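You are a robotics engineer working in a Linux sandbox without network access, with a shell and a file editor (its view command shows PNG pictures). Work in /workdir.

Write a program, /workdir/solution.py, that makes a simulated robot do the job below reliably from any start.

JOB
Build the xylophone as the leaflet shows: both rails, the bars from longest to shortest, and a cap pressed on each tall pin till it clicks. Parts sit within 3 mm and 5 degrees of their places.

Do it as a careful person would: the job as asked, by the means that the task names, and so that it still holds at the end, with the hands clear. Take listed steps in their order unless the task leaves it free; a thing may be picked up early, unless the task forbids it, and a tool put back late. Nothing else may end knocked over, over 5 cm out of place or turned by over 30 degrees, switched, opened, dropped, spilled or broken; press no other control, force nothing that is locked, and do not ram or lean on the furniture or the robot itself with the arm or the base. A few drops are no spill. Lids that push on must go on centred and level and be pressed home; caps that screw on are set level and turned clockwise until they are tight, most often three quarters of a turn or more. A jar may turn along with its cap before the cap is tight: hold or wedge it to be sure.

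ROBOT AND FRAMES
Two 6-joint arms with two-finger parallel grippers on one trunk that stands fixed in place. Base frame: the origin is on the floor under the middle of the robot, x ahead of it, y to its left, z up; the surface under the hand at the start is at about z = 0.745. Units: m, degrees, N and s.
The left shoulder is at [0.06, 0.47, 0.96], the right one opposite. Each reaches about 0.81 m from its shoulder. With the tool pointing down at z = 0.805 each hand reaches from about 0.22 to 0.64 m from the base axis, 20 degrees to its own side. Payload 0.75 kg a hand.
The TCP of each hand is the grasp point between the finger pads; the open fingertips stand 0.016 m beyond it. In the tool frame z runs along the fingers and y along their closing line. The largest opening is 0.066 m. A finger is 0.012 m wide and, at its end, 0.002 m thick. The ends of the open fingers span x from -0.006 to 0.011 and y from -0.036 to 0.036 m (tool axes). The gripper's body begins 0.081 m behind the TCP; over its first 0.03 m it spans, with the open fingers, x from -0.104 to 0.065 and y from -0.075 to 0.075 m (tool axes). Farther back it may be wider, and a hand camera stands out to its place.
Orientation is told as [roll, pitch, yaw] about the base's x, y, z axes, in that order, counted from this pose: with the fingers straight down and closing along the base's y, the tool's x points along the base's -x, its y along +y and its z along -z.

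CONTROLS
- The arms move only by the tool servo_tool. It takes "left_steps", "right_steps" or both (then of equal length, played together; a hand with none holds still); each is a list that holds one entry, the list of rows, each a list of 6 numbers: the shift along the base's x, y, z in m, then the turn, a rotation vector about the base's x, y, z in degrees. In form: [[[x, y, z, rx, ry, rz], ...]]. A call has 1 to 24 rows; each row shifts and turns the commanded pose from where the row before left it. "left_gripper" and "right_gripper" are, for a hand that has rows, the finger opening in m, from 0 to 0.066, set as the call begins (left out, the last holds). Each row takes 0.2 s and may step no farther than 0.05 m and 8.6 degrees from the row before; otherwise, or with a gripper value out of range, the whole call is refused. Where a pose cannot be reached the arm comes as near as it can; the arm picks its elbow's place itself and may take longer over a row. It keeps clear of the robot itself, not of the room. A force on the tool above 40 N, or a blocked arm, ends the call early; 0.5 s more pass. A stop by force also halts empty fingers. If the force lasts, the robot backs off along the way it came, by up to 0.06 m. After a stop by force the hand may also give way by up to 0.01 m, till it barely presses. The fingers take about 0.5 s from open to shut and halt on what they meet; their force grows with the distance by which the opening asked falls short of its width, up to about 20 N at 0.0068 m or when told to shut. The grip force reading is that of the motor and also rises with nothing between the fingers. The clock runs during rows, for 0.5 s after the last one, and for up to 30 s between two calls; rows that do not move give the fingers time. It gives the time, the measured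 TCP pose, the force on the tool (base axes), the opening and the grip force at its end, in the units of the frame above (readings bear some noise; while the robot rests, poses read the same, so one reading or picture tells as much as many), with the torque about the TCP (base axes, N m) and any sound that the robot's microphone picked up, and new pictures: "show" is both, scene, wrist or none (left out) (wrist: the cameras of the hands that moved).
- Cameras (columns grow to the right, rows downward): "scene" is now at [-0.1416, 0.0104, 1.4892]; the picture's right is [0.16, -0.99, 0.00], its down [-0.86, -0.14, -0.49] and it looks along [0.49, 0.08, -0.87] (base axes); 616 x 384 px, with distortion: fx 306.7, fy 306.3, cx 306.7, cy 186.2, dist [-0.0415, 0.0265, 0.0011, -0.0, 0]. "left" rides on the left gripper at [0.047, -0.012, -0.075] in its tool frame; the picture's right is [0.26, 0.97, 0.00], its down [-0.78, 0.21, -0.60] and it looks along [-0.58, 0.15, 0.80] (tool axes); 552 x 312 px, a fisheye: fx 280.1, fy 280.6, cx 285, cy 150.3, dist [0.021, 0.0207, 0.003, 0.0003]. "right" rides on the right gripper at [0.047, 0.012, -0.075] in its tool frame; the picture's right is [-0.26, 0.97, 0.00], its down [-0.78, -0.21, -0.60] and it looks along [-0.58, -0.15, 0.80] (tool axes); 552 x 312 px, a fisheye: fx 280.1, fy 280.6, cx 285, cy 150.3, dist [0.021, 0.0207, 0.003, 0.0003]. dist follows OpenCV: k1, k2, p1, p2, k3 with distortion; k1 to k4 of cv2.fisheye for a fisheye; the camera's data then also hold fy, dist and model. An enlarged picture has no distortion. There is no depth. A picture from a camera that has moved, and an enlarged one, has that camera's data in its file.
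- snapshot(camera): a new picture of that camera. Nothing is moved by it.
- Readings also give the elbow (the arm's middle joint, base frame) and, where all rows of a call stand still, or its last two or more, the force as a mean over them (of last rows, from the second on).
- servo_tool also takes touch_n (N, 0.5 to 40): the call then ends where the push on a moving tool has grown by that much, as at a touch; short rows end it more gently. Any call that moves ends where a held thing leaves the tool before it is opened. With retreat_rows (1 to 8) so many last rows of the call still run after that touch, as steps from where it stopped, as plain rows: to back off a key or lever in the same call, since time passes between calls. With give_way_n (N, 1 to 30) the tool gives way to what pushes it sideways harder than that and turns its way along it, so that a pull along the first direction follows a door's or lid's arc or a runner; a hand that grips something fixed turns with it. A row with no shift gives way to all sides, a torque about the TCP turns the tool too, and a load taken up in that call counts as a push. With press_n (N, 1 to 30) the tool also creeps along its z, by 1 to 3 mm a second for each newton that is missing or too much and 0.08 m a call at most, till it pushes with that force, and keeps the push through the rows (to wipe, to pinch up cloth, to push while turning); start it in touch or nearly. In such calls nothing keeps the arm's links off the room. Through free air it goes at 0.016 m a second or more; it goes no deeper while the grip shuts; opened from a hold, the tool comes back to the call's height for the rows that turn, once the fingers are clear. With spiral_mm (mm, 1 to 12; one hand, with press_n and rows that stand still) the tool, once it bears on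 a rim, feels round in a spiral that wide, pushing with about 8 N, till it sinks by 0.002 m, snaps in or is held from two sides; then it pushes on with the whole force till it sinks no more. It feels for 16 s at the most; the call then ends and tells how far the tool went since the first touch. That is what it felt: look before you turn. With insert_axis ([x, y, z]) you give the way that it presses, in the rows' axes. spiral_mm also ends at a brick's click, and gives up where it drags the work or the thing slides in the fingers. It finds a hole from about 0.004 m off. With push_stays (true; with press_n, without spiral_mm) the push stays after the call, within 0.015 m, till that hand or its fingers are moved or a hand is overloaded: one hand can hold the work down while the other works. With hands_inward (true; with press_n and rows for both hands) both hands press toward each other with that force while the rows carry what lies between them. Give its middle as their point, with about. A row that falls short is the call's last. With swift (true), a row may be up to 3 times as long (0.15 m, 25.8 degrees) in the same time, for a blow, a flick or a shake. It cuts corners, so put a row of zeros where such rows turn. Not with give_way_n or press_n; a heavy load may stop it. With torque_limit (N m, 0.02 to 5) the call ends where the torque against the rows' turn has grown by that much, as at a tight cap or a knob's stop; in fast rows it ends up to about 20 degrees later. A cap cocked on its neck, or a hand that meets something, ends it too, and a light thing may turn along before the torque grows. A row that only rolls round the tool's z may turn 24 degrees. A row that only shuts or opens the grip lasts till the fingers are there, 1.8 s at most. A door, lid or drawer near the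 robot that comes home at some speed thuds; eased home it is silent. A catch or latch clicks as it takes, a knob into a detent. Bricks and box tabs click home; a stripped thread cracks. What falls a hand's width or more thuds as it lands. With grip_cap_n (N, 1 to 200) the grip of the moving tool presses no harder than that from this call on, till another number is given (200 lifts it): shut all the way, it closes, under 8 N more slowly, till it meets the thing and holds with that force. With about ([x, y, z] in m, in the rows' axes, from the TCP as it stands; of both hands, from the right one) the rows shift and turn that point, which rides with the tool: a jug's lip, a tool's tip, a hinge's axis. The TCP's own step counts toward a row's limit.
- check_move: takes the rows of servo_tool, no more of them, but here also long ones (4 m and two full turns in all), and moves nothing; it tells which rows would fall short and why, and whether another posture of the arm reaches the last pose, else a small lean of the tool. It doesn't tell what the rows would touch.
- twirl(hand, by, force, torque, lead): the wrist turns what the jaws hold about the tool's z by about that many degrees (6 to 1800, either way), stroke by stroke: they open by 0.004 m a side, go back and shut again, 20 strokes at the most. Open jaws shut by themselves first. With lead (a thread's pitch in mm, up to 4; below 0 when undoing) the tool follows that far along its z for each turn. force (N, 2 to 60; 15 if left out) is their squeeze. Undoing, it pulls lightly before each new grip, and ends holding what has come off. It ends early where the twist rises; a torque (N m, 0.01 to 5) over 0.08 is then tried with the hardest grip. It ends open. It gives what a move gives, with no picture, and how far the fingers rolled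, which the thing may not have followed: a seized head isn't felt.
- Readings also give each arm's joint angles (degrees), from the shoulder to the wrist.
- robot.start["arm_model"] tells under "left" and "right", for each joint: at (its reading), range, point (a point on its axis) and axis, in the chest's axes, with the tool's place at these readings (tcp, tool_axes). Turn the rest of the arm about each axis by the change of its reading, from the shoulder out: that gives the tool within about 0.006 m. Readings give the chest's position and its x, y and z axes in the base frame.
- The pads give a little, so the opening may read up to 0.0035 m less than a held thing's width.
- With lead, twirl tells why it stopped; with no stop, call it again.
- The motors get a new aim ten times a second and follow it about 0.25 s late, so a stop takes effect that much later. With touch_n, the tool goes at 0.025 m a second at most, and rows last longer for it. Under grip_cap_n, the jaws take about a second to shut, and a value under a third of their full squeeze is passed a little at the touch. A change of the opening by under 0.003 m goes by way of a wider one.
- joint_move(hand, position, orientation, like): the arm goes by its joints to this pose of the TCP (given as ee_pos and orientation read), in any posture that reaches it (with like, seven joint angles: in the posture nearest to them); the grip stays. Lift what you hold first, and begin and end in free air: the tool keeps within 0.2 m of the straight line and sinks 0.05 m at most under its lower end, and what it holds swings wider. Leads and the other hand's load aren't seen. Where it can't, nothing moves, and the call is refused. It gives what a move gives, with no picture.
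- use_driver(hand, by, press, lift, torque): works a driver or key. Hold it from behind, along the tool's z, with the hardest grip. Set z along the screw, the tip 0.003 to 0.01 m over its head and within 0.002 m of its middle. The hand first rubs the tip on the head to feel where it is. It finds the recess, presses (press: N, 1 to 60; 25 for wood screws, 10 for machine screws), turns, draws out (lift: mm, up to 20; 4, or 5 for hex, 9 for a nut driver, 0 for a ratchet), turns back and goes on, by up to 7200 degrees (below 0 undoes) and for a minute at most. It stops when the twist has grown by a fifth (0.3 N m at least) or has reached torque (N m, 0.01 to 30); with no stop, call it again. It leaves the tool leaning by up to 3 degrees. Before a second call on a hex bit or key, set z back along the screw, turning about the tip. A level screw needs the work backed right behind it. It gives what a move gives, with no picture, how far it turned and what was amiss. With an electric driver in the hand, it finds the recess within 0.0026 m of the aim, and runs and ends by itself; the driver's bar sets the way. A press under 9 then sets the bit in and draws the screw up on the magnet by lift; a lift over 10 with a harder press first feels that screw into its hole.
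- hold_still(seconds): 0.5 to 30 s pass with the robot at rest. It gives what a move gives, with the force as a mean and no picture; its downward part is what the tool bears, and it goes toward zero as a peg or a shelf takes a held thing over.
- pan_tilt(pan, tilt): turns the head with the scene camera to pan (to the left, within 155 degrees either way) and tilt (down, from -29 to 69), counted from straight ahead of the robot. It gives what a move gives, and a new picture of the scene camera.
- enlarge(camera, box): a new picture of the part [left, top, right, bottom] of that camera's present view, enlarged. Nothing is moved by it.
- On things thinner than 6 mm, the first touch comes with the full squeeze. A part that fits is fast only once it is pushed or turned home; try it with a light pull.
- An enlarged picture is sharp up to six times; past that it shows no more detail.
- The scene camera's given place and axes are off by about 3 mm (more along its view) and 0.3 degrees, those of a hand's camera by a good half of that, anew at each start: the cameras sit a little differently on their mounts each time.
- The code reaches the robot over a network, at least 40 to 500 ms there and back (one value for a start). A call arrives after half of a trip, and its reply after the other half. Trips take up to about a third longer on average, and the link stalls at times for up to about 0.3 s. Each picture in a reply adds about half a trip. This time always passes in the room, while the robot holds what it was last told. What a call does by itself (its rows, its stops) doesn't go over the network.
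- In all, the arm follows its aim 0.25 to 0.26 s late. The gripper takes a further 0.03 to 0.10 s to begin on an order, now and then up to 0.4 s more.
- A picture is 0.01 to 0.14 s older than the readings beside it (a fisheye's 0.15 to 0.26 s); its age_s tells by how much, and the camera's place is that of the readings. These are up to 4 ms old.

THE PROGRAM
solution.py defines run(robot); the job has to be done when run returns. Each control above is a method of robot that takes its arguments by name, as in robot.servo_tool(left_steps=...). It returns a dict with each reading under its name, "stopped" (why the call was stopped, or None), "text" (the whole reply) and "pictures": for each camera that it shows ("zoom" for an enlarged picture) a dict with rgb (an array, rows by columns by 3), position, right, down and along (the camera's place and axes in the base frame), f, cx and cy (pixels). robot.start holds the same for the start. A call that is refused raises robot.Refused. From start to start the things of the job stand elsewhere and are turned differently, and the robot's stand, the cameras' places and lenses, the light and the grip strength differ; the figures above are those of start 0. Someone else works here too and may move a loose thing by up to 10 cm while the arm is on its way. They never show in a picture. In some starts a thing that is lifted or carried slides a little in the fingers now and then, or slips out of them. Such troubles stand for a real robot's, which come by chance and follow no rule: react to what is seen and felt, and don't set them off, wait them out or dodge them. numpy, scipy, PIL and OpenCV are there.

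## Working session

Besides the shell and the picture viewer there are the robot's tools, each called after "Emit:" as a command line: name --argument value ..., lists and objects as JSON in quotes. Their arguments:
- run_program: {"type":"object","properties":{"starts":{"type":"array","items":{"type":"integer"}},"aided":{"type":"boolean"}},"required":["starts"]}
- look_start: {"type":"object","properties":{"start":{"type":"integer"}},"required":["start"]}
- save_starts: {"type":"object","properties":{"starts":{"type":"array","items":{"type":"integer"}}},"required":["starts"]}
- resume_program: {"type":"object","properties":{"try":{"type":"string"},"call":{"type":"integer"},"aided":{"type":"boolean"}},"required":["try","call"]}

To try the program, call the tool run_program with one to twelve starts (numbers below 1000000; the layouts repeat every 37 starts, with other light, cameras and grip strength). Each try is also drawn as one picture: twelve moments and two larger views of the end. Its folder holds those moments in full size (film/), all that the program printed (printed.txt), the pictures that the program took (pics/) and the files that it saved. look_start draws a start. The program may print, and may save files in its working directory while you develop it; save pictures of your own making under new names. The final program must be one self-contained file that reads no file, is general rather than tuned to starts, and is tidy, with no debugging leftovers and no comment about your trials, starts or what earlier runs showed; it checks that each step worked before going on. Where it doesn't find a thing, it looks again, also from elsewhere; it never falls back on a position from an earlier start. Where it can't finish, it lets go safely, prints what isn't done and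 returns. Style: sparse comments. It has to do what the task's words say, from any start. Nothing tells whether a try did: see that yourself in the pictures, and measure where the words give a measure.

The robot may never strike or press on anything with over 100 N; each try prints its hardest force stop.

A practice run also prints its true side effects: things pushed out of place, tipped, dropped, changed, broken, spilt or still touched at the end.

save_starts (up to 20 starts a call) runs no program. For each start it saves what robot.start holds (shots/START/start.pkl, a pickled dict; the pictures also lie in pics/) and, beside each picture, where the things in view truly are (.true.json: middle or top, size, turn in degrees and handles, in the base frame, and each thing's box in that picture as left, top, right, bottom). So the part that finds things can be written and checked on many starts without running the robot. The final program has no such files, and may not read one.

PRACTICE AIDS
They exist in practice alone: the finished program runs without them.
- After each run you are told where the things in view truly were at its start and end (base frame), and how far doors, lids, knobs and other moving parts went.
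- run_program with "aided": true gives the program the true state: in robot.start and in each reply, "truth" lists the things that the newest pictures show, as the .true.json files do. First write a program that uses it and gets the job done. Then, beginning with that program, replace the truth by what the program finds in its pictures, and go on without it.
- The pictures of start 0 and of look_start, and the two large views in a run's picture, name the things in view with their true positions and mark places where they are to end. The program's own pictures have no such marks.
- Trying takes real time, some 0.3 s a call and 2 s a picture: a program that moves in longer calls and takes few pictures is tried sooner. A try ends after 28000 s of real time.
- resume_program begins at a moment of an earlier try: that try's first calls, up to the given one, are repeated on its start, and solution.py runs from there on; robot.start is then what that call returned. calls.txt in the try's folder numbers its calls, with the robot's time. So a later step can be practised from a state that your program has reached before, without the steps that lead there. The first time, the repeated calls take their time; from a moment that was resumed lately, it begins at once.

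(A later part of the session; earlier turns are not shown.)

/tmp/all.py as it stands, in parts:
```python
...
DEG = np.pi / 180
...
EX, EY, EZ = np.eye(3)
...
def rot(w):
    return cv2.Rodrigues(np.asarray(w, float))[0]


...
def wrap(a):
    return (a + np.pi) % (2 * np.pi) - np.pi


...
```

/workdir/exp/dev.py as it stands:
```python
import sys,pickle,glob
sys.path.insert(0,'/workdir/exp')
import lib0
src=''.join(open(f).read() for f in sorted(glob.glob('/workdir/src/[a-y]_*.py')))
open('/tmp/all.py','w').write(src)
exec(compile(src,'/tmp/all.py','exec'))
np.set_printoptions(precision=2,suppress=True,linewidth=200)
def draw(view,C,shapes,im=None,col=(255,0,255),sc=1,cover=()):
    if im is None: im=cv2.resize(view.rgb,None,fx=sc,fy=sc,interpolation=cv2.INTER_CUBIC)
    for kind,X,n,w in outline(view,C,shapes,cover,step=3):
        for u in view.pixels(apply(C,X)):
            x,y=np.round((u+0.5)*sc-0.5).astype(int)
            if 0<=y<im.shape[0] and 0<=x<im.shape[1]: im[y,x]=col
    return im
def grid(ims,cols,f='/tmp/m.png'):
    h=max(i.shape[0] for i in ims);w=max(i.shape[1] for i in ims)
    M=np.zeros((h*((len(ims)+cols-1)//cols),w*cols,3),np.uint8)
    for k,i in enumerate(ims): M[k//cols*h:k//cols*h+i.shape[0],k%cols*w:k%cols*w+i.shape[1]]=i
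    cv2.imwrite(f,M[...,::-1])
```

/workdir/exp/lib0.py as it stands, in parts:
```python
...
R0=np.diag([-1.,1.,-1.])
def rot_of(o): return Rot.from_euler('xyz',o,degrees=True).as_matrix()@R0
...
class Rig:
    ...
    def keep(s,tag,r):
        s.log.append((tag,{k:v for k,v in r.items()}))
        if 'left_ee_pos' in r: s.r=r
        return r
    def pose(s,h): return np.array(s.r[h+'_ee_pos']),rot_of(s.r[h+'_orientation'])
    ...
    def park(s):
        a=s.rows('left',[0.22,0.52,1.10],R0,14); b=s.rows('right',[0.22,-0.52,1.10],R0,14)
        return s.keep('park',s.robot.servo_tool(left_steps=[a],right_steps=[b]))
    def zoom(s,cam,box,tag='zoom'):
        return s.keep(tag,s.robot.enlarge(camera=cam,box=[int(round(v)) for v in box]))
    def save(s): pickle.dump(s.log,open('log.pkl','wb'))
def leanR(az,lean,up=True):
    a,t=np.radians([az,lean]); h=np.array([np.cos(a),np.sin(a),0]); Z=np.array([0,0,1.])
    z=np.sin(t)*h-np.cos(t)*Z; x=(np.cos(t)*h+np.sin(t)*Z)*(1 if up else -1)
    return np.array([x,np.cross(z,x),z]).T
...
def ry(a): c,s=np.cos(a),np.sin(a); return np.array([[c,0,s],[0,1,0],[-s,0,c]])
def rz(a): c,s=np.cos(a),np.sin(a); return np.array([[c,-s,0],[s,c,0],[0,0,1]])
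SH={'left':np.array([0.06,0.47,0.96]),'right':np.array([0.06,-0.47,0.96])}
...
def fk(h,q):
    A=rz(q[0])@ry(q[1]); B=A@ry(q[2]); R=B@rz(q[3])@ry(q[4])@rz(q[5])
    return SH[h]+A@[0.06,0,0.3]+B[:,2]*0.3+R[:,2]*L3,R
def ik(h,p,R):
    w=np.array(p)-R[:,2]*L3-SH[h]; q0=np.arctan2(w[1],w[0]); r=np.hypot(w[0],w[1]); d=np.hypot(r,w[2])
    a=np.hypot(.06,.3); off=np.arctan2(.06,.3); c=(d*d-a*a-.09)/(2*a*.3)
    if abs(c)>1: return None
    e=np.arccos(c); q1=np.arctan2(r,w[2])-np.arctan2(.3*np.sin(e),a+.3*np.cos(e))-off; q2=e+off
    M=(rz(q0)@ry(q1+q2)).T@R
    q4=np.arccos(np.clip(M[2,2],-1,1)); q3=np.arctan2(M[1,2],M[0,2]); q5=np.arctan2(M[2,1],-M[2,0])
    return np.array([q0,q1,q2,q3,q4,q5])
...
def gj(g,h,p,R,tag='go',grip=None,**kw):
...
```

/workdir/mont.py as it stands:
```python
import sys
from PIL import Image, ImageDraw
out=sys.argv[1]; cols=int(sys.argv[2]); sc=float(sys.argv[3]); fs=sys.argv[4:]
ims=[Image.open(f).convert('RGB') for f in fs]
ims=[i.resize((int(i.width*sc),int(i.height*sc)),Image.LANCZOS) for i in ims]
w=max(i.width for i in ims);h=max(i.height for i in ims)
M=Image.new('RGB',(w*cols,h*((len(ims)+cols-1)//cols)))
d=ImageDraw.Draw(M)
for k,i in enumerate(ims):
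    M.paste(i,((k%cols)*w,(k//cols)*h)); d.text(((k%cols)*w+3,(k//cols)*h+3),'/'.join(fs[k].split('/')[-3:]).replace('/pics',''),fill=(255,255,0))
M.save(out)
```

```bash
cd /workdir && cat > exp/s6.py <<'E'
exec(open('/workdir/exp/dev.py').read())
from lib0 import fk,ik,rot_of
for s in (0,37,74):
    L=pickle.load(open(f'runs/011_start{s}/log.pkl','rb')); h='left'; print('start',s); last=None
    for t,r in L:
        q=ik(h,r[h+'_ee_pos'],rot_of(r[h+'_orientation']))
        if s and t not in('all','A'): continue
        if t=='all': print(t,'%.1f'%r['clock'],(r['qcmd']-q)/DEG*[1,-1,1,1,1,1],'dq',(q-last)/DEG*[1,-1,1,1,1,1])
        else: print(t,'%.1f'%r['clock'],np.array(r[h+'_ee_pos'])*1000,r[h+'_orientation'],(r['qcmd']-q)/DEG if 'qcmd' in r else '',r[h+'_wrist_force'],r['stopped'] or '')
        last=q
E
python exp/s6.py
```

```text
start 0
zero0 1.3 [ 278.4   79.6 1076.2] [0.9, 0.5, -0.2]  [3.1, -4.8, 3.6] 
zero0 2.1 [ 285.5   81.2 1077.6] [0.9, 0.5, -0.1]  [-7.1, 11.3, -5.0] 
zero0 2.9 [ 280.8   79.8 1071.4] [1.4, 0.8, -0.3]  [7.4, -12.6, 5.0] 
A 11.7 [417.2  99.5 934.4] [-1.5, 33.8, 180.0] [ 0.33 -0.41  2.05  1.67 -3.25 -1.53] [0.3, -1.7, 3.3] 
B 15.2 [ 329.9  298.2 1003.2] [-2.6, 19.2, -151.1] [ 0.2  -1.55  2.37  0.46 -3.17 -1.28] [5.6, -5.4, 1.3] 
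A 18.6 [417.4 106.9 929.6] [-2.5, 33.4, -179.9] [-0.09 -0.3   1.03  1.49 -3.4  -1.26] [-5.8, 8.3, -0.5] 
B 22.1 [ 330.1  298.5 1002.8] [-2.6, 18.9, -151.2] [-0.05 -1.58  2.39  0.78 -3.11 -1.71] [5.5, -6.3, 2.0] 
A 25.5 [416.5 106.9 930. ] [-2.4, 33.3, 180.0] [-0.06 -0.12  0.85  1.66 -3.3  -1.43] [-5.5, 8.0, -0.6] 
B 28.9 [ 329.7  297.7 1002.9] [-2.6, 19.1, -151.0] [ 0.24 -1.64  2.43  0.56 -3.21 -1.17] [5.8, -6.0, 1.1] 
A 32.3 [417.2 106.6 929. ] [-2.6, 33.4, 179.8] [-0.06 -0.34  0.95  1.45 -3.27 -1.41] [-5.0, 8.6, 0.1] 
Az 33.1 [417.6 105.8 929.2] [-2.6, 33.5, 179.7] [-0.02 -0.43  1.11  1.37 -3.25 -1.45] [-5.4, 7.8, 0.3] 
Az 34.0 [417.6 105.7 929.3] [-2.5, 33.5, 179.7] [-0.04 -0.39  1.06  1.4  -3.14 -1.48] [-4.7, 8.6, 0.3] 
Ag 35.0 [417.7 105.  929.7] [-2.6, 33.4, 179.5] [-0.03 -0.48  1.33  1.59 -3.31 -1.83] [-6.7, 8.9, -1.5] 
Ag 36.0 [418.  104.4 929.7] [-2.5, 33.5, 179.5] [-0.01 -0.53  1.37  1.5  -3.19 -1.76] [-3.6, 6.5, 0.4] 
Ag 37.2 [419.  103.  930.6] [-2.2, 33.7, 179.5] [-0.03 -0.58  1.57  1.42 -2.95 -1.79] [-2.3, 3.5, 0.6] 
all 38.6 [ 0.41  1.73  1.93  1.41 -3.02 -1.4 ] dq [2.56 1.85 2.64 3.01 3.07 2.61]
all 39.8 [-0.14  0.35  1.15  1.38 -3.34 -2.27] dq [-2.45 -1.62 -2.22 -2.97 -2.69 -2.13]
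all 41.0 [-0.12  0.33  1.06  1.57 -3.31 -2.32] dq [-3.02 -2.98 -2.91 -3.2  -3.03 -2.95]
all 42.2 [ 0.2   2.07  2.34  1.98 -3.2  -1.78] dq [2.67 1.26 1.72 2.59 2.89 2.46]
all 43.0 [ 0.34  1.86  2.06  1.61 -3.16 -1.6 ] dq [0.17 0.51 0.57 0.67 0.26 0.12]
all 43.8 [ 0.4   1.93  1.95  1.35 -2.92 -1.32] dq [0.24 0.23 0.42 0.56 0.05 0.02]
all 44.6 [ 0.3   1.72  1.97  1.78 -2.87 -1.88] dq [ 0.4   0.51  0.28 -0.13  0.26  0.87]
all 45.6 [ 0.43  1.82  2.01  1.41 -3.14 -1.53] dq [ 0.16  0.19  0.26  0.67  0.57 -0.05]
all 46.4 [ 0.37  1.73  1.93  1.65 -2.87 -1.75] dq [0.36 0.4  0.38 0.07 0.03 0.52]
all 47.4 [ 0.5   1.84  1.91  1.28 -2.92 -1.45] dq [0.17 0.19 0.32 0.66 0.35 0.  ]
all 48.2 [ 0.46  1.91  2.04  1.61 -3.25 -1.42] dq [ 0.34  0.23  0.17 -0.02  0.63  0.27]
all 49.0 [ 0.11  1.58  1.74  1.35 -3.14 -1.79] dq [ 0.05  0.03  0.   -0.04 -0.41  0.07]
all 49.9 [ 0.01  1.29  1.48  1.5  -3.51 -1.89] dq [-0.21 -0.01 -0.05 -0.45  0.07 -0.2 ]
all 50.7 [-0.25  0.91  1.1   1.38 -2.99 -2.17] dq [-0.03  0.08  0.08 -0.19 -0.82 -0.02]
all 51.5 [-0.16  0.65  1.08  1.55 -3.11 -2.04] dq [-0.39 -0.04 -0.28 -0.46 -0.18 -0.43]
all 52.3 [-0.2   0.36  1.1   1.73 -3.19 -2.06] dq [-0.26 -0.01 -0.32 -0.48 -0.22 -0.28]
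all 53.1 [-0.05  0.34  1.1   1.28 -3.3  -2.05] dq [-0.46 -0.28 -0.3   0.16 -0.19 -0.31]
all 53.9 [-0.18  0.36  1.17  1.37 -3.45 -1.81] dq [-0.16 -0.32 -0.37 -0.4  -0.15 -0.54]
all 54.7 [-0.2   0.39  1.18  1.46 -3.36 -2.09] dq [-0.28 -0.34 -0.31 -0.38 -0.39 -0.02]
all 55.5 [-0.2   0.4   0.96  1.33 -3.08 -2.14] dq [-0.29 -0.31 -0.08 -0.17 -0.58 -0.25]
T 59.7 [297.9 299.8 904.2] [-2.2, 33.8, 179.3] [ 0.73 -0.07  1.71  3.57 -3.28 -3.57] [3.7, -6.0, -1.2] 
T 63.5 [303.5 300.6 819.3] [-2.0, 35.2, 179.9] [  0.33   4.16   1.59  13.59  -1.78 -14.49] [0.9, 0.0, 4.0] 
touch 64.3 [303.4 300.7 819.2] [-2.1, 35.2, 179.8]  [1.6, -0.8, 4.1] 
tz 65.1 [303.3 300.8 819.1] [-2.1, 35.2, 179.8]  [1.0, -0.8, 3.3] 
tup 65.9 [301.4 302.3 819.6] [-2.5, 34.6, 179.8]  [2.3, -2.9, -5.7] 
tup 66.7 [301.  302.9 824.3] [-2.6, 34.5, 179.7]  [2.1, -2.1, -5.7] 
tup 67.5 [300.  304.2 828. ] [-2.8, 34.4, 179.8]  [1.7, -0.2, -6.6] 
tup 68.3 [299.6 304.9 832.5] [-3.0, 34.3, 179.6]  [-0.2, 0.5, -6.0] 
tup 69.2 [299.  305.5 837.5] [-3.0, 34.3, 179.6]  [-0.1, 1.2, -6.3] 
tup 69.9 [299.9 304.9 842.3] [-3.0, 34.3, 179.4]  [-0.1, 0.0, -6.5] 
tdn 70.8 [301.5 303.7 843.3] [-2.5, 34.9, 179.8]  [-1.9, 3.0, 3.8] 
tdn 71.5 [301.8 302.  839.8] [-2.3, 34.9, 179.7]  [-2.7, 1.3, 3.0] 
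tdn 72.3 [302.6 301.5 837.2] [-2.1, 35.1, 179.9]  [-0.7, 0.2, 3.9] 
tdn 73.2 [302.8 301.  833.3] [-2.0, 35.1, 180.0]  [1.5, -0.7, 3.8] 
tdn 74.0 [303.4 300.4 829.7] [-2.0, 35.2, 180.0]  [0.9, -0.2, 4.5] 
tdn 74.8 [303.5 300.2 825.7] [-2.0, 35.2, 180.0]  [1.1, -1.7, 4.6] 
tdn 75.5 [303.2 300.4 821.7] [-2.0, 35.2, 179.9]  [1.1, -2.0, 3.7] 
tdn 76.3 [303.1 300.6 818.8] [-2.1, 35.2, 179.9]  [0.8, -0.7, 5.0] 
tdn 77.1 [303.1 300.6 818.7] [-2.1, 35.2, 179.9]  [0.5, -1.4, 3.0] 
tdn 78.0 [303.  300.7 818.7] [-2.1, 35.2, 179.8]  [0.5, -0.6, 2.6] 
tdn 78.8 [302.9 300.8 818.6] [-2.1, 35.1, 179.8]  [0.4, -0.7, 3.3] 
tdn 79.6 [302.8 300.9 818.5] [-2.1, 35.1, 179.8]  [1.4, -0.9, 4.4] 
tz 80.4 [302.7 300.9 818.4] [-2.2, 35.1, 179.8]  [0.8, 0.6, 2.6] 
tz 81.2 [302.7 301.  818.4] [-2.2, 35.1, 179.8]  [0.3, -0.3, 3.8] 
tz 82.0 [302.6 301.1 818.3] [-2.2, 35.1, 179.8]  [-0.2, 0.4, 2.9] 
tup 82.8 [300.5 302.9 825.1] [-2.6, 34.5, 179.4]  [0.8, -2.1, -5.2] 
tup 83.6 [299.2 303.6 836.2] [-2.8, 34.3, 179.1]  [-0.6, 0.6, -5.9] 
tup 84.4 [299.3 304.6 847.9] [-2.9, 34.3, 179.3]  [0.3, 1.1, -5.4] 
tup 85.2 [299.1 304.8 859.8] [-2.9, 34.3, 179.3]  [-0.1, 0.3, -5.8] 
start 37
A 10.0 [421.6 101.3 931.1] [-2.0, 33.4, -179.8] [-0.24 -1.19  2.79  2.02 -3.6  -2.03] [2.7, -4.2, 1.9] 
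A 16.9 [418.9 104.3 930.5] [-2.0, 32.9, -179.6] [-0.3  -0.66  2.    2.48 -3.6  -2.07] [-4.6, 7.9, 0.1] 
A 23.7 [418.6 104.3 929.8] [-2.3, 33.0, 179.9] [-0.22 -0.68  1.84  2.25 -3.49 -2.21] [-5.7, 7.6, 1.0] 
A 30.6 [418.5 104.4 930.2] [-2.3, 33.2, 179.8] [-0.17 -0.57  1.66  2.   -3.35 -2.06] [-4.8, 7.9, -0.2] 
all 36.5 [ 0.23  2.02  2.8   2.32 -3.11 -1.99] dq [2.6  1.54 1.86 2.68 2.76 2.93]
all 37.8 [-0.3   0.78  2.08  2.12 -3.62 -3.01] dq [-2.47 -1.76 -2.28 -2.81 -2.49 -1.98]
all 39.0 [-0.33  0.62  1.85  2.33 -3.68 -3.06] dq [-2.97 -2.84 -2.77 -3.21 -2.95 -2.95]
all 40.2 [ 0.18  2.25  3.04  2.39 -3.45 -2.12] dq [2.49 1.37 1.82 2.94 2.78 2.05]
all 41.0 [ 0.3   2.31  3.02  2.   -3.45 -1.86] dq [0.18 0.25 0.32 0.68 0.3  0.04]
all 41.8 [ 0.22  2.24  2.95  2.18 -3.36 -2.05] dq [0.38 0.36 0.37 0.12 0.21 0.49]
all 42.6 [ 0.33  2.27  2.95  1.93 -3.35 -1.99] dq [0.19 0.28 0.3  0.55 0.29 0.24]
all 43.5 [ 0.22  2.1   2.8   2.23 -3.22 -2.38] dq [ 0.41  0.47  0.45 -0.    0.18  0.69]
all 44.3 [ 0.41  2.11  2.76  1.95 -3.22 -2.2 ] dq [0.11 0.28 0.34 0.59 0.3  0.12]
all 45.1 [ 0.31  2.21  2.89  2.25 -3.56 -2.11] dq [ 0.4   0.2   0.17 -0.01  0.64  0.21]
all 46.0 [ 0.44  2.23  2.97  1.92 -3.53 -1.92] dq [0.17 0.28 0.22 0.63 0.27 0.11]
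all 46.8 [ 0.11  1.84  2.53  2.03 -3.76 -2.23] dq [ 0.02  0.1   0.14 -0.41 -0.07  0.01]
all 47.6 [-0.16  1.57  2.35  1.79 -3.48 -2.31] dq [-0.02 -0.04 -0.12 -0.07 -0.58 -0.21]
all 48.4 [-0.3   1.26  2.2   1.93 -3.7  -2.66] dq [-0.17  0.01 -0.15 -0.44 -0.08  0.04]
all 49.2 [-0.33  0.99  1.95  1.93 -3.36 -2.66] dq [-0.26 -0.03 -0.04 -0.3  -0.64 -0.29]
all 50.1 [-0.18  0.8   2.03  1.8  -3.56 -2.47] dq [-0.46 -0.11 -0.38 -0.17 -0.11 -0.49]
all 50.9 [-0.39  0.73  2.03  2.23 -3.48 -2.75] dq [-0.09 -0.23 -0.3  -0.73 -0.38 -0.02]
all 51.7 [-0.38  0.64  1.93  2.09 -3.38 -2.89] dq [-0.31 -0.2  -0.2  -0.16 -0.41 -0.17]
all 52.6 [-0.21  0.69  1.89  1.82 -3.54 -2.35] dq [-0.46 -0.36 -0.26 -0.02 -0.14 -0.84]
all 53.4 [-0.47  0.55  1.81  2.25 -3.37 -2.57] dq [-0.04 -0.16 -0.22 -0.73 -0.46 -0.08]
start 74
A 10.1 [421.  102.1 933.8] [-1.5, 33.8, -179.4] [-0.18 -0.62  2.26  1.66 -3.3  -1.45] [0.8, -0.2, 2.9] 
A 16.9 [417.8 105.6 928.4] [-2.3, 32.9, 179.9] [-0.26 -0.53  1.35  2.24 -3.21 -2.07] [-5.4, 7.9, 0.0] 
A 23.6 [418.4 104.8 929.4] [-2.2, 33.0, -179.9] [-0.24 -0.62  1.67  2.21 -3.4  -1.97] [-5.6, 7.8, 1.1] 
A 30.4 [417.6 106.  928.3] [-2.1, 33.1, -179.9] [-0.23 -0.38  1.01  1.96 -2.94 -1.62] [-5.9, 8.2, -0.5] 
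all 36.3 [ 0.16  1.92  2.19  1.99 -2.62 -1.75] dq [2.61 1.46 1.83 2.97 2.68 3.13]
all 37.5 [-0.25  0.69  1.59  1.74 -3.22 -2.64] dq [-2.59 -1.77 -2.41 -2.75 -2.4  -2.11]
all 38.6 [-0.35  0.49  1.44  2.08 -3.41 -2.65] dq [-2.9  -2.8  -2.85 -3.34 -2.82 -2.99]
all 39.8 [ 0.21  2.02  2.39  2.22 -3.06 -2.05] dq [2.44 1.46 2.05 2.86 2.65 2.4 ]
all 40.8 [ 0.37  1.87  2.02  1.66 -2.82 -1.91] dq [0.13 0.46 0.67 0.85 0.06 0.16]
all 41.6 [ 0.32  1.97  2.07  1.88 -2.65 -1.58] dq [ 0.35  0.2   0.25  0.08  0.12 -0.03]
all 42.5 [ 0.28  1.9   2.09  2.07 -2.69 -1.88] dq [0.35 0.37 0.29 0.11 0.34 0.6 ]
all 43.3 [ 0.22  2.1   2.34  2.1  -3.01 -2.17] dq [0.36 0.09 0.04 0.27 0.63 0.59]
all 44.1 [ 0.34  2.13  2.38  1.79 -2.86 -1.97] dq [0.17 0.27 0.26 0.61 0.15 0.1 ]
all 44.9 [ 0.31  2.11  2.33  1.76 -3.01 -1.57] dq [ 0.34  0.32  0.36  0.33  0.44 -0.09]
all 45.7 [ 0.17  2.04  2.44  2.05 -2.87 -1.89] dq [0.44 0.37 0.19 0.02 0.17 0.61]
all 46.5 [-0.1   1.71  2.12  1.71 -3.35 -2.06] dq [-0.03  0.03  0.02  0.04  0.18 -0.12]
all 47.2 [-0.43  1.4   1.78  1.78 -2.99 -2.42] dq [ 0.02  0.01  0.04 -0.37 -0.66  0.05]
all 48.1 [-0.33  1.1   1.47  1.73 -2.81 -2.27] dq [-0.4   0.01  0.02 -0.25 -0.48 -0.45]
all 48.9 [-0.25  0.81  1.37  1.53 -2.96 -2.4 ] dq [-0.38 -0.02 -0.21 -0.1  -0.15 -0.17]
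all 49.7 [-0.37  0.51  1.45  2.01 -3.08 -2.62] dq [-0.18  0.   -0.38 -0.78 -0.18 -0.08]
all 50.5 [-0.33  0.77  1.7   2.   -3.4  -2.57] dq [-0.34 -0.55 -0.55 -0.29  0.02 -0.35]
all 51.3 [-0.18  0.61  1.51  1.6  -3.3  -2.25] dq [-0.45 -0.14 -0.12  0.09 -0.4  -0.62]
all 52.1 [-0.37  0.65  1.55  1.94 -2.95 -2.41] dq [-0.11 -0.34 -0.34 -0.63 -0.65 -0.13]
all 52.9 [-0.32  0.77  1.76  1.85 -3.21 -2.33] dq [-0.35 -0.42 -0.51 -0.22 -0.04 -0.38]
```

```bash
cd /workdir && python - <<'E'
import pickle
L=pickle.load(open('runs/011_start0/log.pkl','rb'))
for t,r in L:
    if t in('T','touch'): print(t,r['text'][:900],'\n')
E
ls runs/011_start0/film; python mont.py /tmp/m.png 2 1 runs/011_start0/film/*1[01]*.png
```

```text
T clock: 59.7
left_ee_pos: [0.2979, 0.2998, 0.9042]
left_orientation: [-2.2, 33.8, 179.3]
left_wrist_force: [3.7, -6.0, -1.2]
left_ft_torque: [0.1, 0.08, 0.06]
left_grip_width: 0.0
left_grasp_force: 16.2
left_joint angles: [54.3, -13.2, 0.0, 143.9, -47.4, 39.8, -90.9]
left_elbow: [0.0569, 0.4805, 1.2665]
right_ee_pos: [0.361, -0.2111, 1.0535]
right_orientation: [-1.0, 1.0, 0.3]
right_wrist_force: [-0.8, -0.8, 0.1]
right_ft_torque: [0.01, 0.0, -0.01]
right_grip_width: 0.0659
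right_grasp_force: 0.1
right_joint angles: [40.8, 8.2, 0.0, 80.9, -0.1, 92.3, 40.4]
right_elbow: [0.1358, -0.4061, 1.2488]
left joints allow a turn about the tool's z of: [80.0, -260.0]
chest position: [0.0, -0.0, 0.9598]
chest axes: [[1.0, 0.0, 0.0], [0.0, 1.0, 0.0], [0.0, 0.0, 1.0]]
head pan, tilt: [9.0, 60.4] 

T clock: 63.5
left_ee_pos: [0.3035, 0.3006, 0.8193]
left_orientation: [-2.0, 35.2, 179.9]
left_wrist_force: [0.9, 0.0, 4.0]
left_ft_torque: [0.1, 0.0, 0.03]
left_grip_width: 0.0
left_grasp_force: 15.9
left_joint angles: [54.0, 5.5, 0.0, 148.8, -81.6, 29.5, -50.7]
left_elbow: [0.1131, 0.3988, 1.2551]
left hand out of reach, approached as far as the arm can: row 16 (row 16: the arm would meet the robot's body; short by 0.004 m and 0.0 degrees)
right_ee_pos: [0.361, -0.2111, 1.0535]
right_orientation: [-1.0, 1.0, 0.3]
right_wrist_force: [0.3, -0.1, -0.3]
right_ft_torque: [0.01, -0.03, 0.0]
right_grip_width: 0.0659
right_grasp_force: 0.0
right_joint angles: [40.8, 8.2, 0.0, 80.9, -0.1, 92.3, 40.4]
right_elbow: [0.1358, -0.4061, 1.2488]
left joints allow a turn about the tool's z of: [120.0, -220.0]
chest position: [0.0, -0.0, 0.9598]
chest axes: [[1.0, 0.0, 0.0], [0.0, 1.0, 0.0], [0.0, 0.0, 1. 

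touch clock: 64.3
left_ee_pos: [0.3034, 0.3007, 0.8192]
left_orientation: [-2.1, 35.2, 179.8]
left_wrist_force: [1.6, -0.8, 4.1]
left_ft_torque: [0.08, -0.03, 0.03]
left_grip_width: 0.0
left_grasp_force: 15.3
left_joint angles: [54.0, 5.6, 0.0, 148.9, -81.6, 29.5, -50.7]
left_elbow: [0.1131, 0.3988, 1.2551]
left hand out of reach, approached as far as the arm can: row 1 (row 1: the arm would meet the robot's body; short by 0.004 m and 0.0 degrees)
right_ee_pos: [0.361, -0.2111, 1.0535]
right_orientation: [-1.0, 1.0, 0.3]
right_wrist_force: [0.3, 0.1, 1.0]
right_ft_torque: [0.0, 0.02, 0.0]
right_grip_width: 0.0659
right_grasp_force: 0.1
right_joint angles: [40.8, 8.2, 0.0, 80.9, -0.1, 92.3, 40.4]
right_elbow: [0.1358, -0.4061, 1.2488]
left joints allow a turn about the tool's z of: [120.0, -220.0]
chest position: [0.0, -0.0, 0.9598]
chest axes: [[1.0, 0.0, 0.0], [0.0, 1.0, 0.0], [0.0, 0.0, 1.0] 

00_0s.png
01_8s.png
02_22s.png
03_29s.png
04_35s.png
05_41s.png
06_52s.png
07_60s.png
08_65s.png
09_71s.png
10_82s.png
11_85s.png
```

View /tmp/m.png

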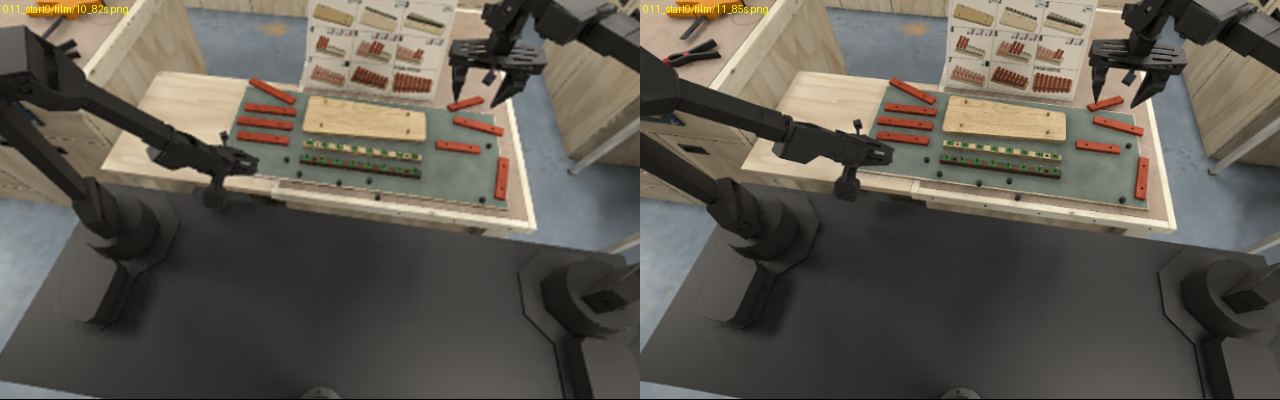

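```bash
cd /workdir
cat > exp/e7.py <<'E'
def run(robot):
    g=Rig(robot)
    try: main(robot,g)
    finally: g.save()
def main(robot,g):
    g.park()
    rng=np.random.default_rng(int(g.r['left_ee_pos'][0]*1e4))
    for h,s in(('left',1),('right',-1)):
        gj(g,h,np.array([0.40,0.2*s,1.0]),R0)
        if h=='left':
            for name,R in (('down',R0),('up35',leanR(0,35)),('up20',leanR(0,20)),('dn35',leanR(0,35,False)),('side35',leanR(-90,35))):
                gj(g,h,np.array([0.45,0.2,1.0]),R)
                for y in (0.1,):
                  for x in (0.22,0.25,0.28,0.31,0.34,0.37):
                    d=np.array([x,y,0.96])-g.cmd[h][0]
                    t=robot.check_move(left_steps=[[list(map(float,d))+[0,0,0],[0,0,-0.2,0,0,0]]])['text']
                    print(name,x,y,t[-260:].replace('\n',' '))
            gj(g,h,np.array([0.40,0.2*s,1.0]),R0)
        gj(g,h,np.array([0.47,0.05*s,0.87]),leanR(0,30))
        for w in (0.066,0.045,0.026,0.012,0.0):
            gj(g,h,*g.cmd[h],grip=w,tag='g'); g.keep('g',robot.hold_still(seconds=0.5)); g.zoom(h,[90,20,480,200],'fw'); g.zoom(h,[200,60,384,164],'fn')
        gj(g,h,np.array([0.40,0.2*s,1.0]),leanR(0,30),grip=0.04)
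        n=0
        while n<22:
            P=np.array([rng.uniform(0.36,0.54),rng.uniform(0.0,0.55)*s,rng.uniform(0.9,0.96)]); R=leanR(rng.uniform(-180,180),rng.uniform(0,38),rng.random()<.7)
            q=ik(h,P,R)
            if q is None or q[1]>1.1 or abs(q[5])>2.9 or q[4]<.4 or q[4]>2.05 or (P-R[:,2]*.2)[0]<.3: continue
            n+=1; gj(g,h,P,R,tag='sag')
        gj(g,h,np.array([0.22,0.52*s,1.1]),R0)
E
cat exp/lib0.py exp/e7.py > solution.py
```

```text
(no output)
```

Emit:
run_program --starts '[0,5]'

```text
start 0: the program ran to its end; ended at 389 s after 162 calls; force stops 0; side effects: none; picture: runs/012_start0/film.png
truly, at the start (base frame, m): xylophone base middle [0.535, -0.02, 0.772], turned -90.0 degrees; walnut pin rail middle [0.365, -0.02, 0.776], turned -90.0 degrees; maple pin rail middle [0.418, -0.02, 0.771], turned -90.0 degrees; longest padauk bar middle [0.62, 0.287, 0.762], turned 65.0 degrees; second padauk bar middle [0.481, 0.276, 0.762], turned -90.0 degrees; third padauk bar middle [0.538, 0.273, 0.762], turned -90.0 degrees; fourth padauk bar middle [0.424, 0.269, 0.762], turned -90.0 degrees; fifth padauk bar middle [0.573, -0.36, 0.762], turned 79.0 degrees; sixth padauk bar middle [0.393, -0.408, 0.762], turned -12.0 degrees; seventh padauk bar middle [0.667, -0.332, 0.758], turned 122.0 degrees; shortest padauk bar middle [0.481, -0.294, 0.762], turned -90.0 degrees; pin cap middle [0.36, 0.184, 0.763], turned -157.0 degrees; pin cap middle [0.306, 0.03, 0.763], turned 110.0 degrees; pin cap middle [0.319, 0.14, 0.763], turned 66.0 degrees; pin cap middle [0.421, 0.389, 0.752], turned -180.0 degrees; pin cap middle [0.326, -0.05, 0.763], turned -55.0 degrees
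truly, at the end (base frame, m): xylophone base middle [0.535, -0.02, 0.772], turned -90.0 degrees; walnut pin rail middle [0.365, -0.02, 0.776], turned -90.0 degrees; maple pin rail middle [0.418, -0.02, 0.771], turned -90.0 degrees; longest padauk bar middle [0.62, 0.287, 0.762], turned 65.0 degrees; second padauk bar middle [0.481, 0.276, 0.762], turned -90.0 degrees; third padauk bar middle [0.538, 0.273, 0.762], turned -90.0 degrees; fourth padauk bar middle [0.424, 0.269, 0.762], turned -90.0 degrees; fifth padauk bar middle [0.573, -0.36, 0.762], turned 79.0 degrees; sixth padauk bar middle [0.393, -0.408, 0.762], turned -12.0 degrees; seventh padauk bar middle [0.667, -0.332, 0.758], turned 122.0 degrees; shortest padauk bar middle [0.481, -0.294, 0.762], turned -90.0 degrees; pin cap middle [0.36, 0.184, 0.763], turned -157.0 degrees; pin cap middle [0.306, 0.03, 0.763], turned 110.0 degrees; pin cap middle [0.319, 0.14, 0.763], turned 66.0 degrees; pin cap middle [0.421, 0.389, 0.752], turned -180.0 degrees; pin cap middle [0.326, -0.05, 0.763], turned -55.0 degrees
does with the tool turned by [-18.0, 21.0, -12.0] degrees about the base axes)
up35 0.34 0.1 every row is in reach
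up35 0.37 0.1 every row is in reach
up20 0.22 0.1 left hand would fall short: row 2 (row 2: the arm would meet the robot's body; short by 0.028 m and 0.0 degrees; no clear posture reaches the last pose from here; it does with the tool turned by [-10.0, 11.0, -3.0] degrees about the base axes)
up20 0.25 0.1 left hand would fall short: row 2 (row 2: the arm would meet the robot's body; short by 0.014 m and 0.0 degrees; no clear posture reaches the last pose from here; it does with the tool turned by [-10.0, 11.0, -3.0] degrees about the base axes)
up20 0.28 0.1 left hand would fall short: row 2 (row 2: the arm would meet the robot's body; short by 0.014 m and 0.0 degrees; no clear posture reaches the last pose from here; it does with the tool turned by [-10.0, 11.0, -3.0] degrees about the base axes)
up20 0.31 0.1 left hand would fall short: row 2 (row 2: the arm would meet the robot's body; short by 0.009 m and 0.0 degrees; no clear posture reaches the last pose from here; it does with the tool turned by [-10.0, 11.0, -3.0] degrees about the base axes)
up20 0.34 0.1 every row is in reach
up20 0.37 0.1 every row is in reach
dn35 0.22 0.1 left hand would fall short: row 2 (row 2: the arm would meet the robot's body; short by 0.048 m and 0.0 degrees; no clear posture reaches the last pose from here)
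dn35 0.25 0.1 left hand would fall short: row 2 (row 2: the arm would meet the robot's body; short by 0.044 m and 0.0 degrees; no clear posture reaches the last pose from here; it does with the tool turned by [0.0, 30.0, 0.0] degrees about the base axes)
dn35 0.28 0.1 every row is in reach
dn35 0.31 0.1 every row is in reach
dn35 0.34 0.1 every row is in reach
dn35 0.37 0.1 every row is in reach
side35 0.22 0.1 left hand would fall short: row 2 (row 2: the arm would meet the robot's body; short by 0.07 m and 0.0 degrees; no clear posture reaches the last pose from here; it does with the tool turned by [0.0, 25.0, -17.0] degrees about the base axes)
side35 0.25 0.1 left hand would fall short: row 2 (row 2: the arm would meet the robot's body; short by 0.017 m and 0.0 degrees; no clear posture reaches the last pose from here; it does with the tool turned by [-11.0, 9.0, -6.0] degrees about the base axes)
side35 0.28 0.1 every row is in reach
side35 0.31 0.1 every row is in reach
side35 0.34 0.1 every row is in reach
side35 0.37 0.1 every row is in reach

start 5: the program ran to its end; ended at 404 s after 163 calls; force stops 0; side effects: none; picture: runs/012_start5/film.png
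truly, at the start (base frame, m): xylophone base middle [0.535, -0.02, 0.772], turned -90.0 degrees; walnut pin rail middle [0.365, -0.02, 0.776], turned -90.0 degrees; maple pin rail middle [0.418, -0.02, 0.771], turned -90.0 degrees; longest padauk bar middle [0.632, 0.372, 0.762], turned -78.0 degrees; second padauk bar middle [0.481, 0.276, 0.762], turned -90.0 degrees; third padauk bar middle [0.474, 0.407, 0.757], turned 14.0 degrees; fourth padauk bar middle [0.327, 0.248, 0.762], turned -94.0 degrees; fifth padauk bar middle [0.538, -0.305, 0.762], turned -90.0 degrees; sixth padauk bar middle [0.427, -0.332, 0.762], turned -176.0 degrees; seventh padauk bar middle [0.654, -0.337, 0.76], turned 136.0 degrees; shortest padauk bar middle [0.36, -0.44, 0.759], turned -141.0 degrees; pin cap middle [0.326, -0.069, 0.763], turned -138.0 degrees; pin cap middle [0.289, 0.039, 0.752], turned -94.0 degrees; pin cap middle [0.437, 0.332, 0.763], turned 159.0 degrees; pin cap middle [0.408, 0.279, 0.763], turned -50.0 degrees; pin cap middle [0.569, -0.405, 0.763], turned 69.0 degrees
truly, at the end (base frame, m): xylophone base middle [0.535, -0.02, 0.772], turned -90.0 degrees; walnut pin rail middle [0.365, -0.02, 0.776], turned -90.0 degrees; maple pin rail middle [0.418, -0.02, 0.771], turned -90.0 degrees; longest padauk bar middle [0.632, 0.372, 0.762], turned -78.0 degrees; second padauk bar middle [0.481, 0.276, 0.762], turned -90.0 degrees; third padauk bar middle [0.474, 0.407, 0.757], turned 14.0 degrees; fourth padauk bar middle [0.327, 0.248, 0.762], turned -94.0 degrees; fifth padauk bar middle [0.538, -0.305, 0.762], turned -90.0 degrees; sixth padauk bar middle [0.427, -0.332, 0.762], turned -176.0 degrees; seventh padauk bar middle [0.654, -0.337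, 0.76], turned 136.0 degrees; shortest padauk bar middle [0.36, -0.44, 0.759], turned -141.0 degrees; pin cap middle [0.326, -0.069, 0.763], turned -138.0 degrees; pin cap middle [0.289, 0.039, 0.752], turned -94.0 degrees; pin cap middle [0.437, 0.332, 0.763], turned 159.0 degrees; pin cap middle [0.408, 0.279, 0.763], turned -50.0 degrees; pin cap middle [0.663, -0.245, 0.752], turned -104.0 degrees
oes with the tool turned by [-18.0, 21.0, -12.0] degrees about the base axes)
up35 0.34 0.1 every row is in reach
up35 0.37 0.1 every row is in reach
up20 0.22 0.1 left hand would fall short: row 2 (row 2: the arm would meet the robot's body; short by 0.019 m and 0.0 degrees; no clear posture reaches the last pose from here; it does with the tool turned by [-10.0, 11.0, -3.0] degrees about the base axes)
up20 0.25 0.1 left hand would fall short: row 2 (row 2: the arm would meet the robot's body; short by 0.011 m and 0.0 degrees; no clear posture reaches the last pose from here; it does with the tool turned by [-10.0, 11.0, -3.0] degrees about the base axes)
up20 0.28 0.1 left hand would fall short: row 2 (row 2: the arm would meet the robot's body; short by 0.011 m and 0.0 degrees; no clear posture reaches the last pose from here; it does with the tool turned by [-10.0, 11.0, -3.0] degrees about the base axes)
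up20 0.31 0.1 left hand would fall short: row 2 (row 2: the arm would meet the robot's body; short by 0.005 m and 0.0 degrees; no clear posture reaches the last pose from here; it does with the tool turned by [-10.0, 11.0, -3.0] degrees about the base axes)
up20 0.34 0.1 every row is in reach
up20 0.37 0.1 every row is in reach
dn35 0.22 0.1 left hand would fall short: row 2 (row 2: the arm would meet the robot's body; short by 0.046 m and 0.0 degrees; no clear posture reaches the last pose from here)
dn35 0.25 0.1 left hand would fall short: row 2 (row 2: the arm would meet the robot's body; short by 0.043 m and 0.0 degrees; no clear posture reaches the last pose from here; it does with the tool turned by [0.0, 30.0, 0.0] degrees about the base axes)
dn35 0.28 0.1 every row is in reach
dn35 0.31 0.1 every row is in reach
dn35 0.34 0.1 every row is in reach
dn35 0.37 0.1 every row is in reach
side35 0.22 0.1 left hand would fall short: row 2 (row 2: the arm would meet the robot's body; short by 0.066 m and 0.0 degrees; no clear posture reaches the last pose from here; it does with the tool turned by [0.0, 25.0, -17.0] degrees about the base axes)
side35 0.25 0.1 left hand would fall short: row 2 (row 2: the arm would meet the robot's body; short by 0.016 m and 0.0 degrees; no clear posture reaches the last pose from here; it does with the tool turned by [-11.0, 9.0, -6.0] degrees about the base axes)
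side35 0.28 0.1 every row is in reach
side35 0.31 0.1 every row is in reach
side35 0.34 0.1 every row is in reach
side35 0.37 0.1 every row is in reach
```

```bash
cd /workdir && grep -E '^(down|up35)' runs/012_start0/printed.txt | sed -E 's/left hand would.*short by//' | cut -c1-60; cat > exp/stiff3.py <<'E'
exec(open('/workdir/exp/dev.py').read())
from lib0 import fk,ik,rot_of,SH,rz,ry
from scipy.optimize import least_squares
def chain(q):
    A=rz(q[0])@ry(q[1]); B=A@ry(q[2]); Cc=B@rz(q[3]); R=Cc@ry(q[4])@rz(q[5])
    e=A@[.06,0,.3]; w=e+B[:,2]*.3
    return [(EZ,0*e),(A[:,1],0*e),(A[:,1],e),(B[:,2],w),(Cc[:,1],w),(R[:,2],w)],e,w,R,A,B
for s in(0,5):
  L=pickle.load(open(f'runs/012_start{s}/log.pkl','rb'))
  for h in('left','right'):
    rows=[];prev=None
    for t,r in L:
        if r.get('hand')!=h: continue
        q=ik(h,r[h+'_ee_pos'],rot_of(r[h+'_orientation'])); J,e,w,R,A,B=chain(q)
        feats=np.array([[a@np.cross(v,-EZ)*(l>=i) for i,(a,o) in enumerate(J)] for v,l in((e/.306,1),(B[:,2],2),(R[:,2],5),(R[:,0],5))])
        if prev is not None and t=='sag': rows.append((q,r['qcmd'],feats,np.sign(r['qcmd']-prev),np.abs(r['qcmd']-prev)>3*DEG))
        prev=r['qcmd']
    def res(x,show=False):
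        D=[]
        for q,u,fe,sg,big in rows:
            p,R=fk(h,u); D.append(wrap(ik(h,p+x[:3],rot(x[3:])@R)-q))
        D=np.array(D); out=[]
        for j in range(6):
            big=np.array([r[4][j] for r in rows]); X=np.array([np.r_[r[3][j],r[2][:,j]] for r in rows])[big]
            c=np.linalg.lstsq(X,D[big,j],rcond=1e-6)[0]; out.append((D[big,j]-X@c)/DEG)
            if show: print(j,c/DEG,'res %.3f'%out[-1].std())
        return np.concatenate(out)
    x=least_squares(res,np.zeros(6),x_scale=.01,loss='soft_l1',f_scale=.2).x; print(s,h,x[:3]*1000,x[3:]/DEG); res(x,True)
E
python exp/stiff3.py; python - <<'E'
exec(open('/workdir/exp/dev.py').read())
L=pickle.load(open('runs/012_start0/log.pkl','rb'))
Z=[r['pictures']['zoom']['rgb'] for t,r in L if t=='fw']
g=lambda a:(255*(a/255.)**0.5).astype(np.uint8)
grid([g(z) for z in Z[:5:2]+Z[5::2]],3)
E
```

```text
down 0.22 0.1 every row is in reach
down 0.25 0.1 every row is in reach
down 0.28 0.1 every row is in reach
down 0.31 0.1 every row is in reach
down 0.34 0.1 every row is in reach
down 0.37 0.1 every row is in reach
up35 0.22 0.1  0.048 m and 0.0 degrees; no clear posture rea
up35 0.25 0.1  0.049 m and 0.0 degrees; no clear posture rea
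up35 0.28 0.1  0.049 m and 0.0 degrees; no clear posture rea
up35 0.31 0.1  0.048 m and 0.0 degrees; no clear posture rea
up35 0.34 0.1 every row is in reach
up35 0.37 0.1 every row is in reach
0 left [ 4.83 -3.29 12.45] [-0.29 -0.43  0.96]
0 [0.05 0.   0.   0.   0.  ] res 0.349
1 [ 0.59 -0.98  0.3  -0.47 -0.39] res 0.507
2 [ 0.5   0.   -2.32  0.9   0.6 ] res 0.855
3 [ 0.28  0.    0.    0.62 -1.53] res 0.822
4 [ 0.14 -0.    0.   -2.57 -0.49] res 1.193
5 [  0.59   0.     0.    -0.   -42.5 ] res 0.746
0 right [0.64 0.85 9.18] [ 0.42  0.06 -0.44]
0 [0.18 0.   0.   0.   0.  ] res 0.318
1 [ 0.83 -0.45 -1.27 -0.14 -0.75] res 0.390
2 [ 0.91 -0.   -0.38 -0.99  1.43] res 0.675
3 [ 0.04 -0.    0.   -0.08 -1.41] res 0.515
4 [-0.08 -0.    0.   -1.29 -1.05] res 0.715
5 [  0.49   0.     0.    -0.   -28.  ] res 0.450
5 left [-1.92 -0.17 10.23] [-0.11  0.39  1.31]
0 [0.23 0.   0.   0.   0.  ] res 0.403
1 [ 0.5  -0.42 -0.98  0.14 -0.7 ] res 0.389
2 [ 0.21  0.    0.18 -2.1   1.61] res 0.638
3 [-0.01  0.    0.   -1.18 -1.38] res 0.592
4 [-0.11  0.    0.    1.9  -1.99] res 0.741
5 [  0.8   0.    0.    0.  -57.9] res 0.781
5 right [0.37 2.15 0.89] [-0.09  0.76 -0.42]
0 [0.32 0.   0.   0.   0.  ] res 0.397
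1 [ 0.86 -3.12  1.53  0.41 -0.29] res 0.414
2 [ 0.51 -0.   -0.35 -1.16  0.65] res 0.641
3 [ 0.39 -0.    0.    0.11 -1.03] res 0.529
4 [ 0.18  0.    0.    1.8  -0.74] res 0.741
5 [  0.44   0.     0.    -0.   -26.8 ] res 0.581
```

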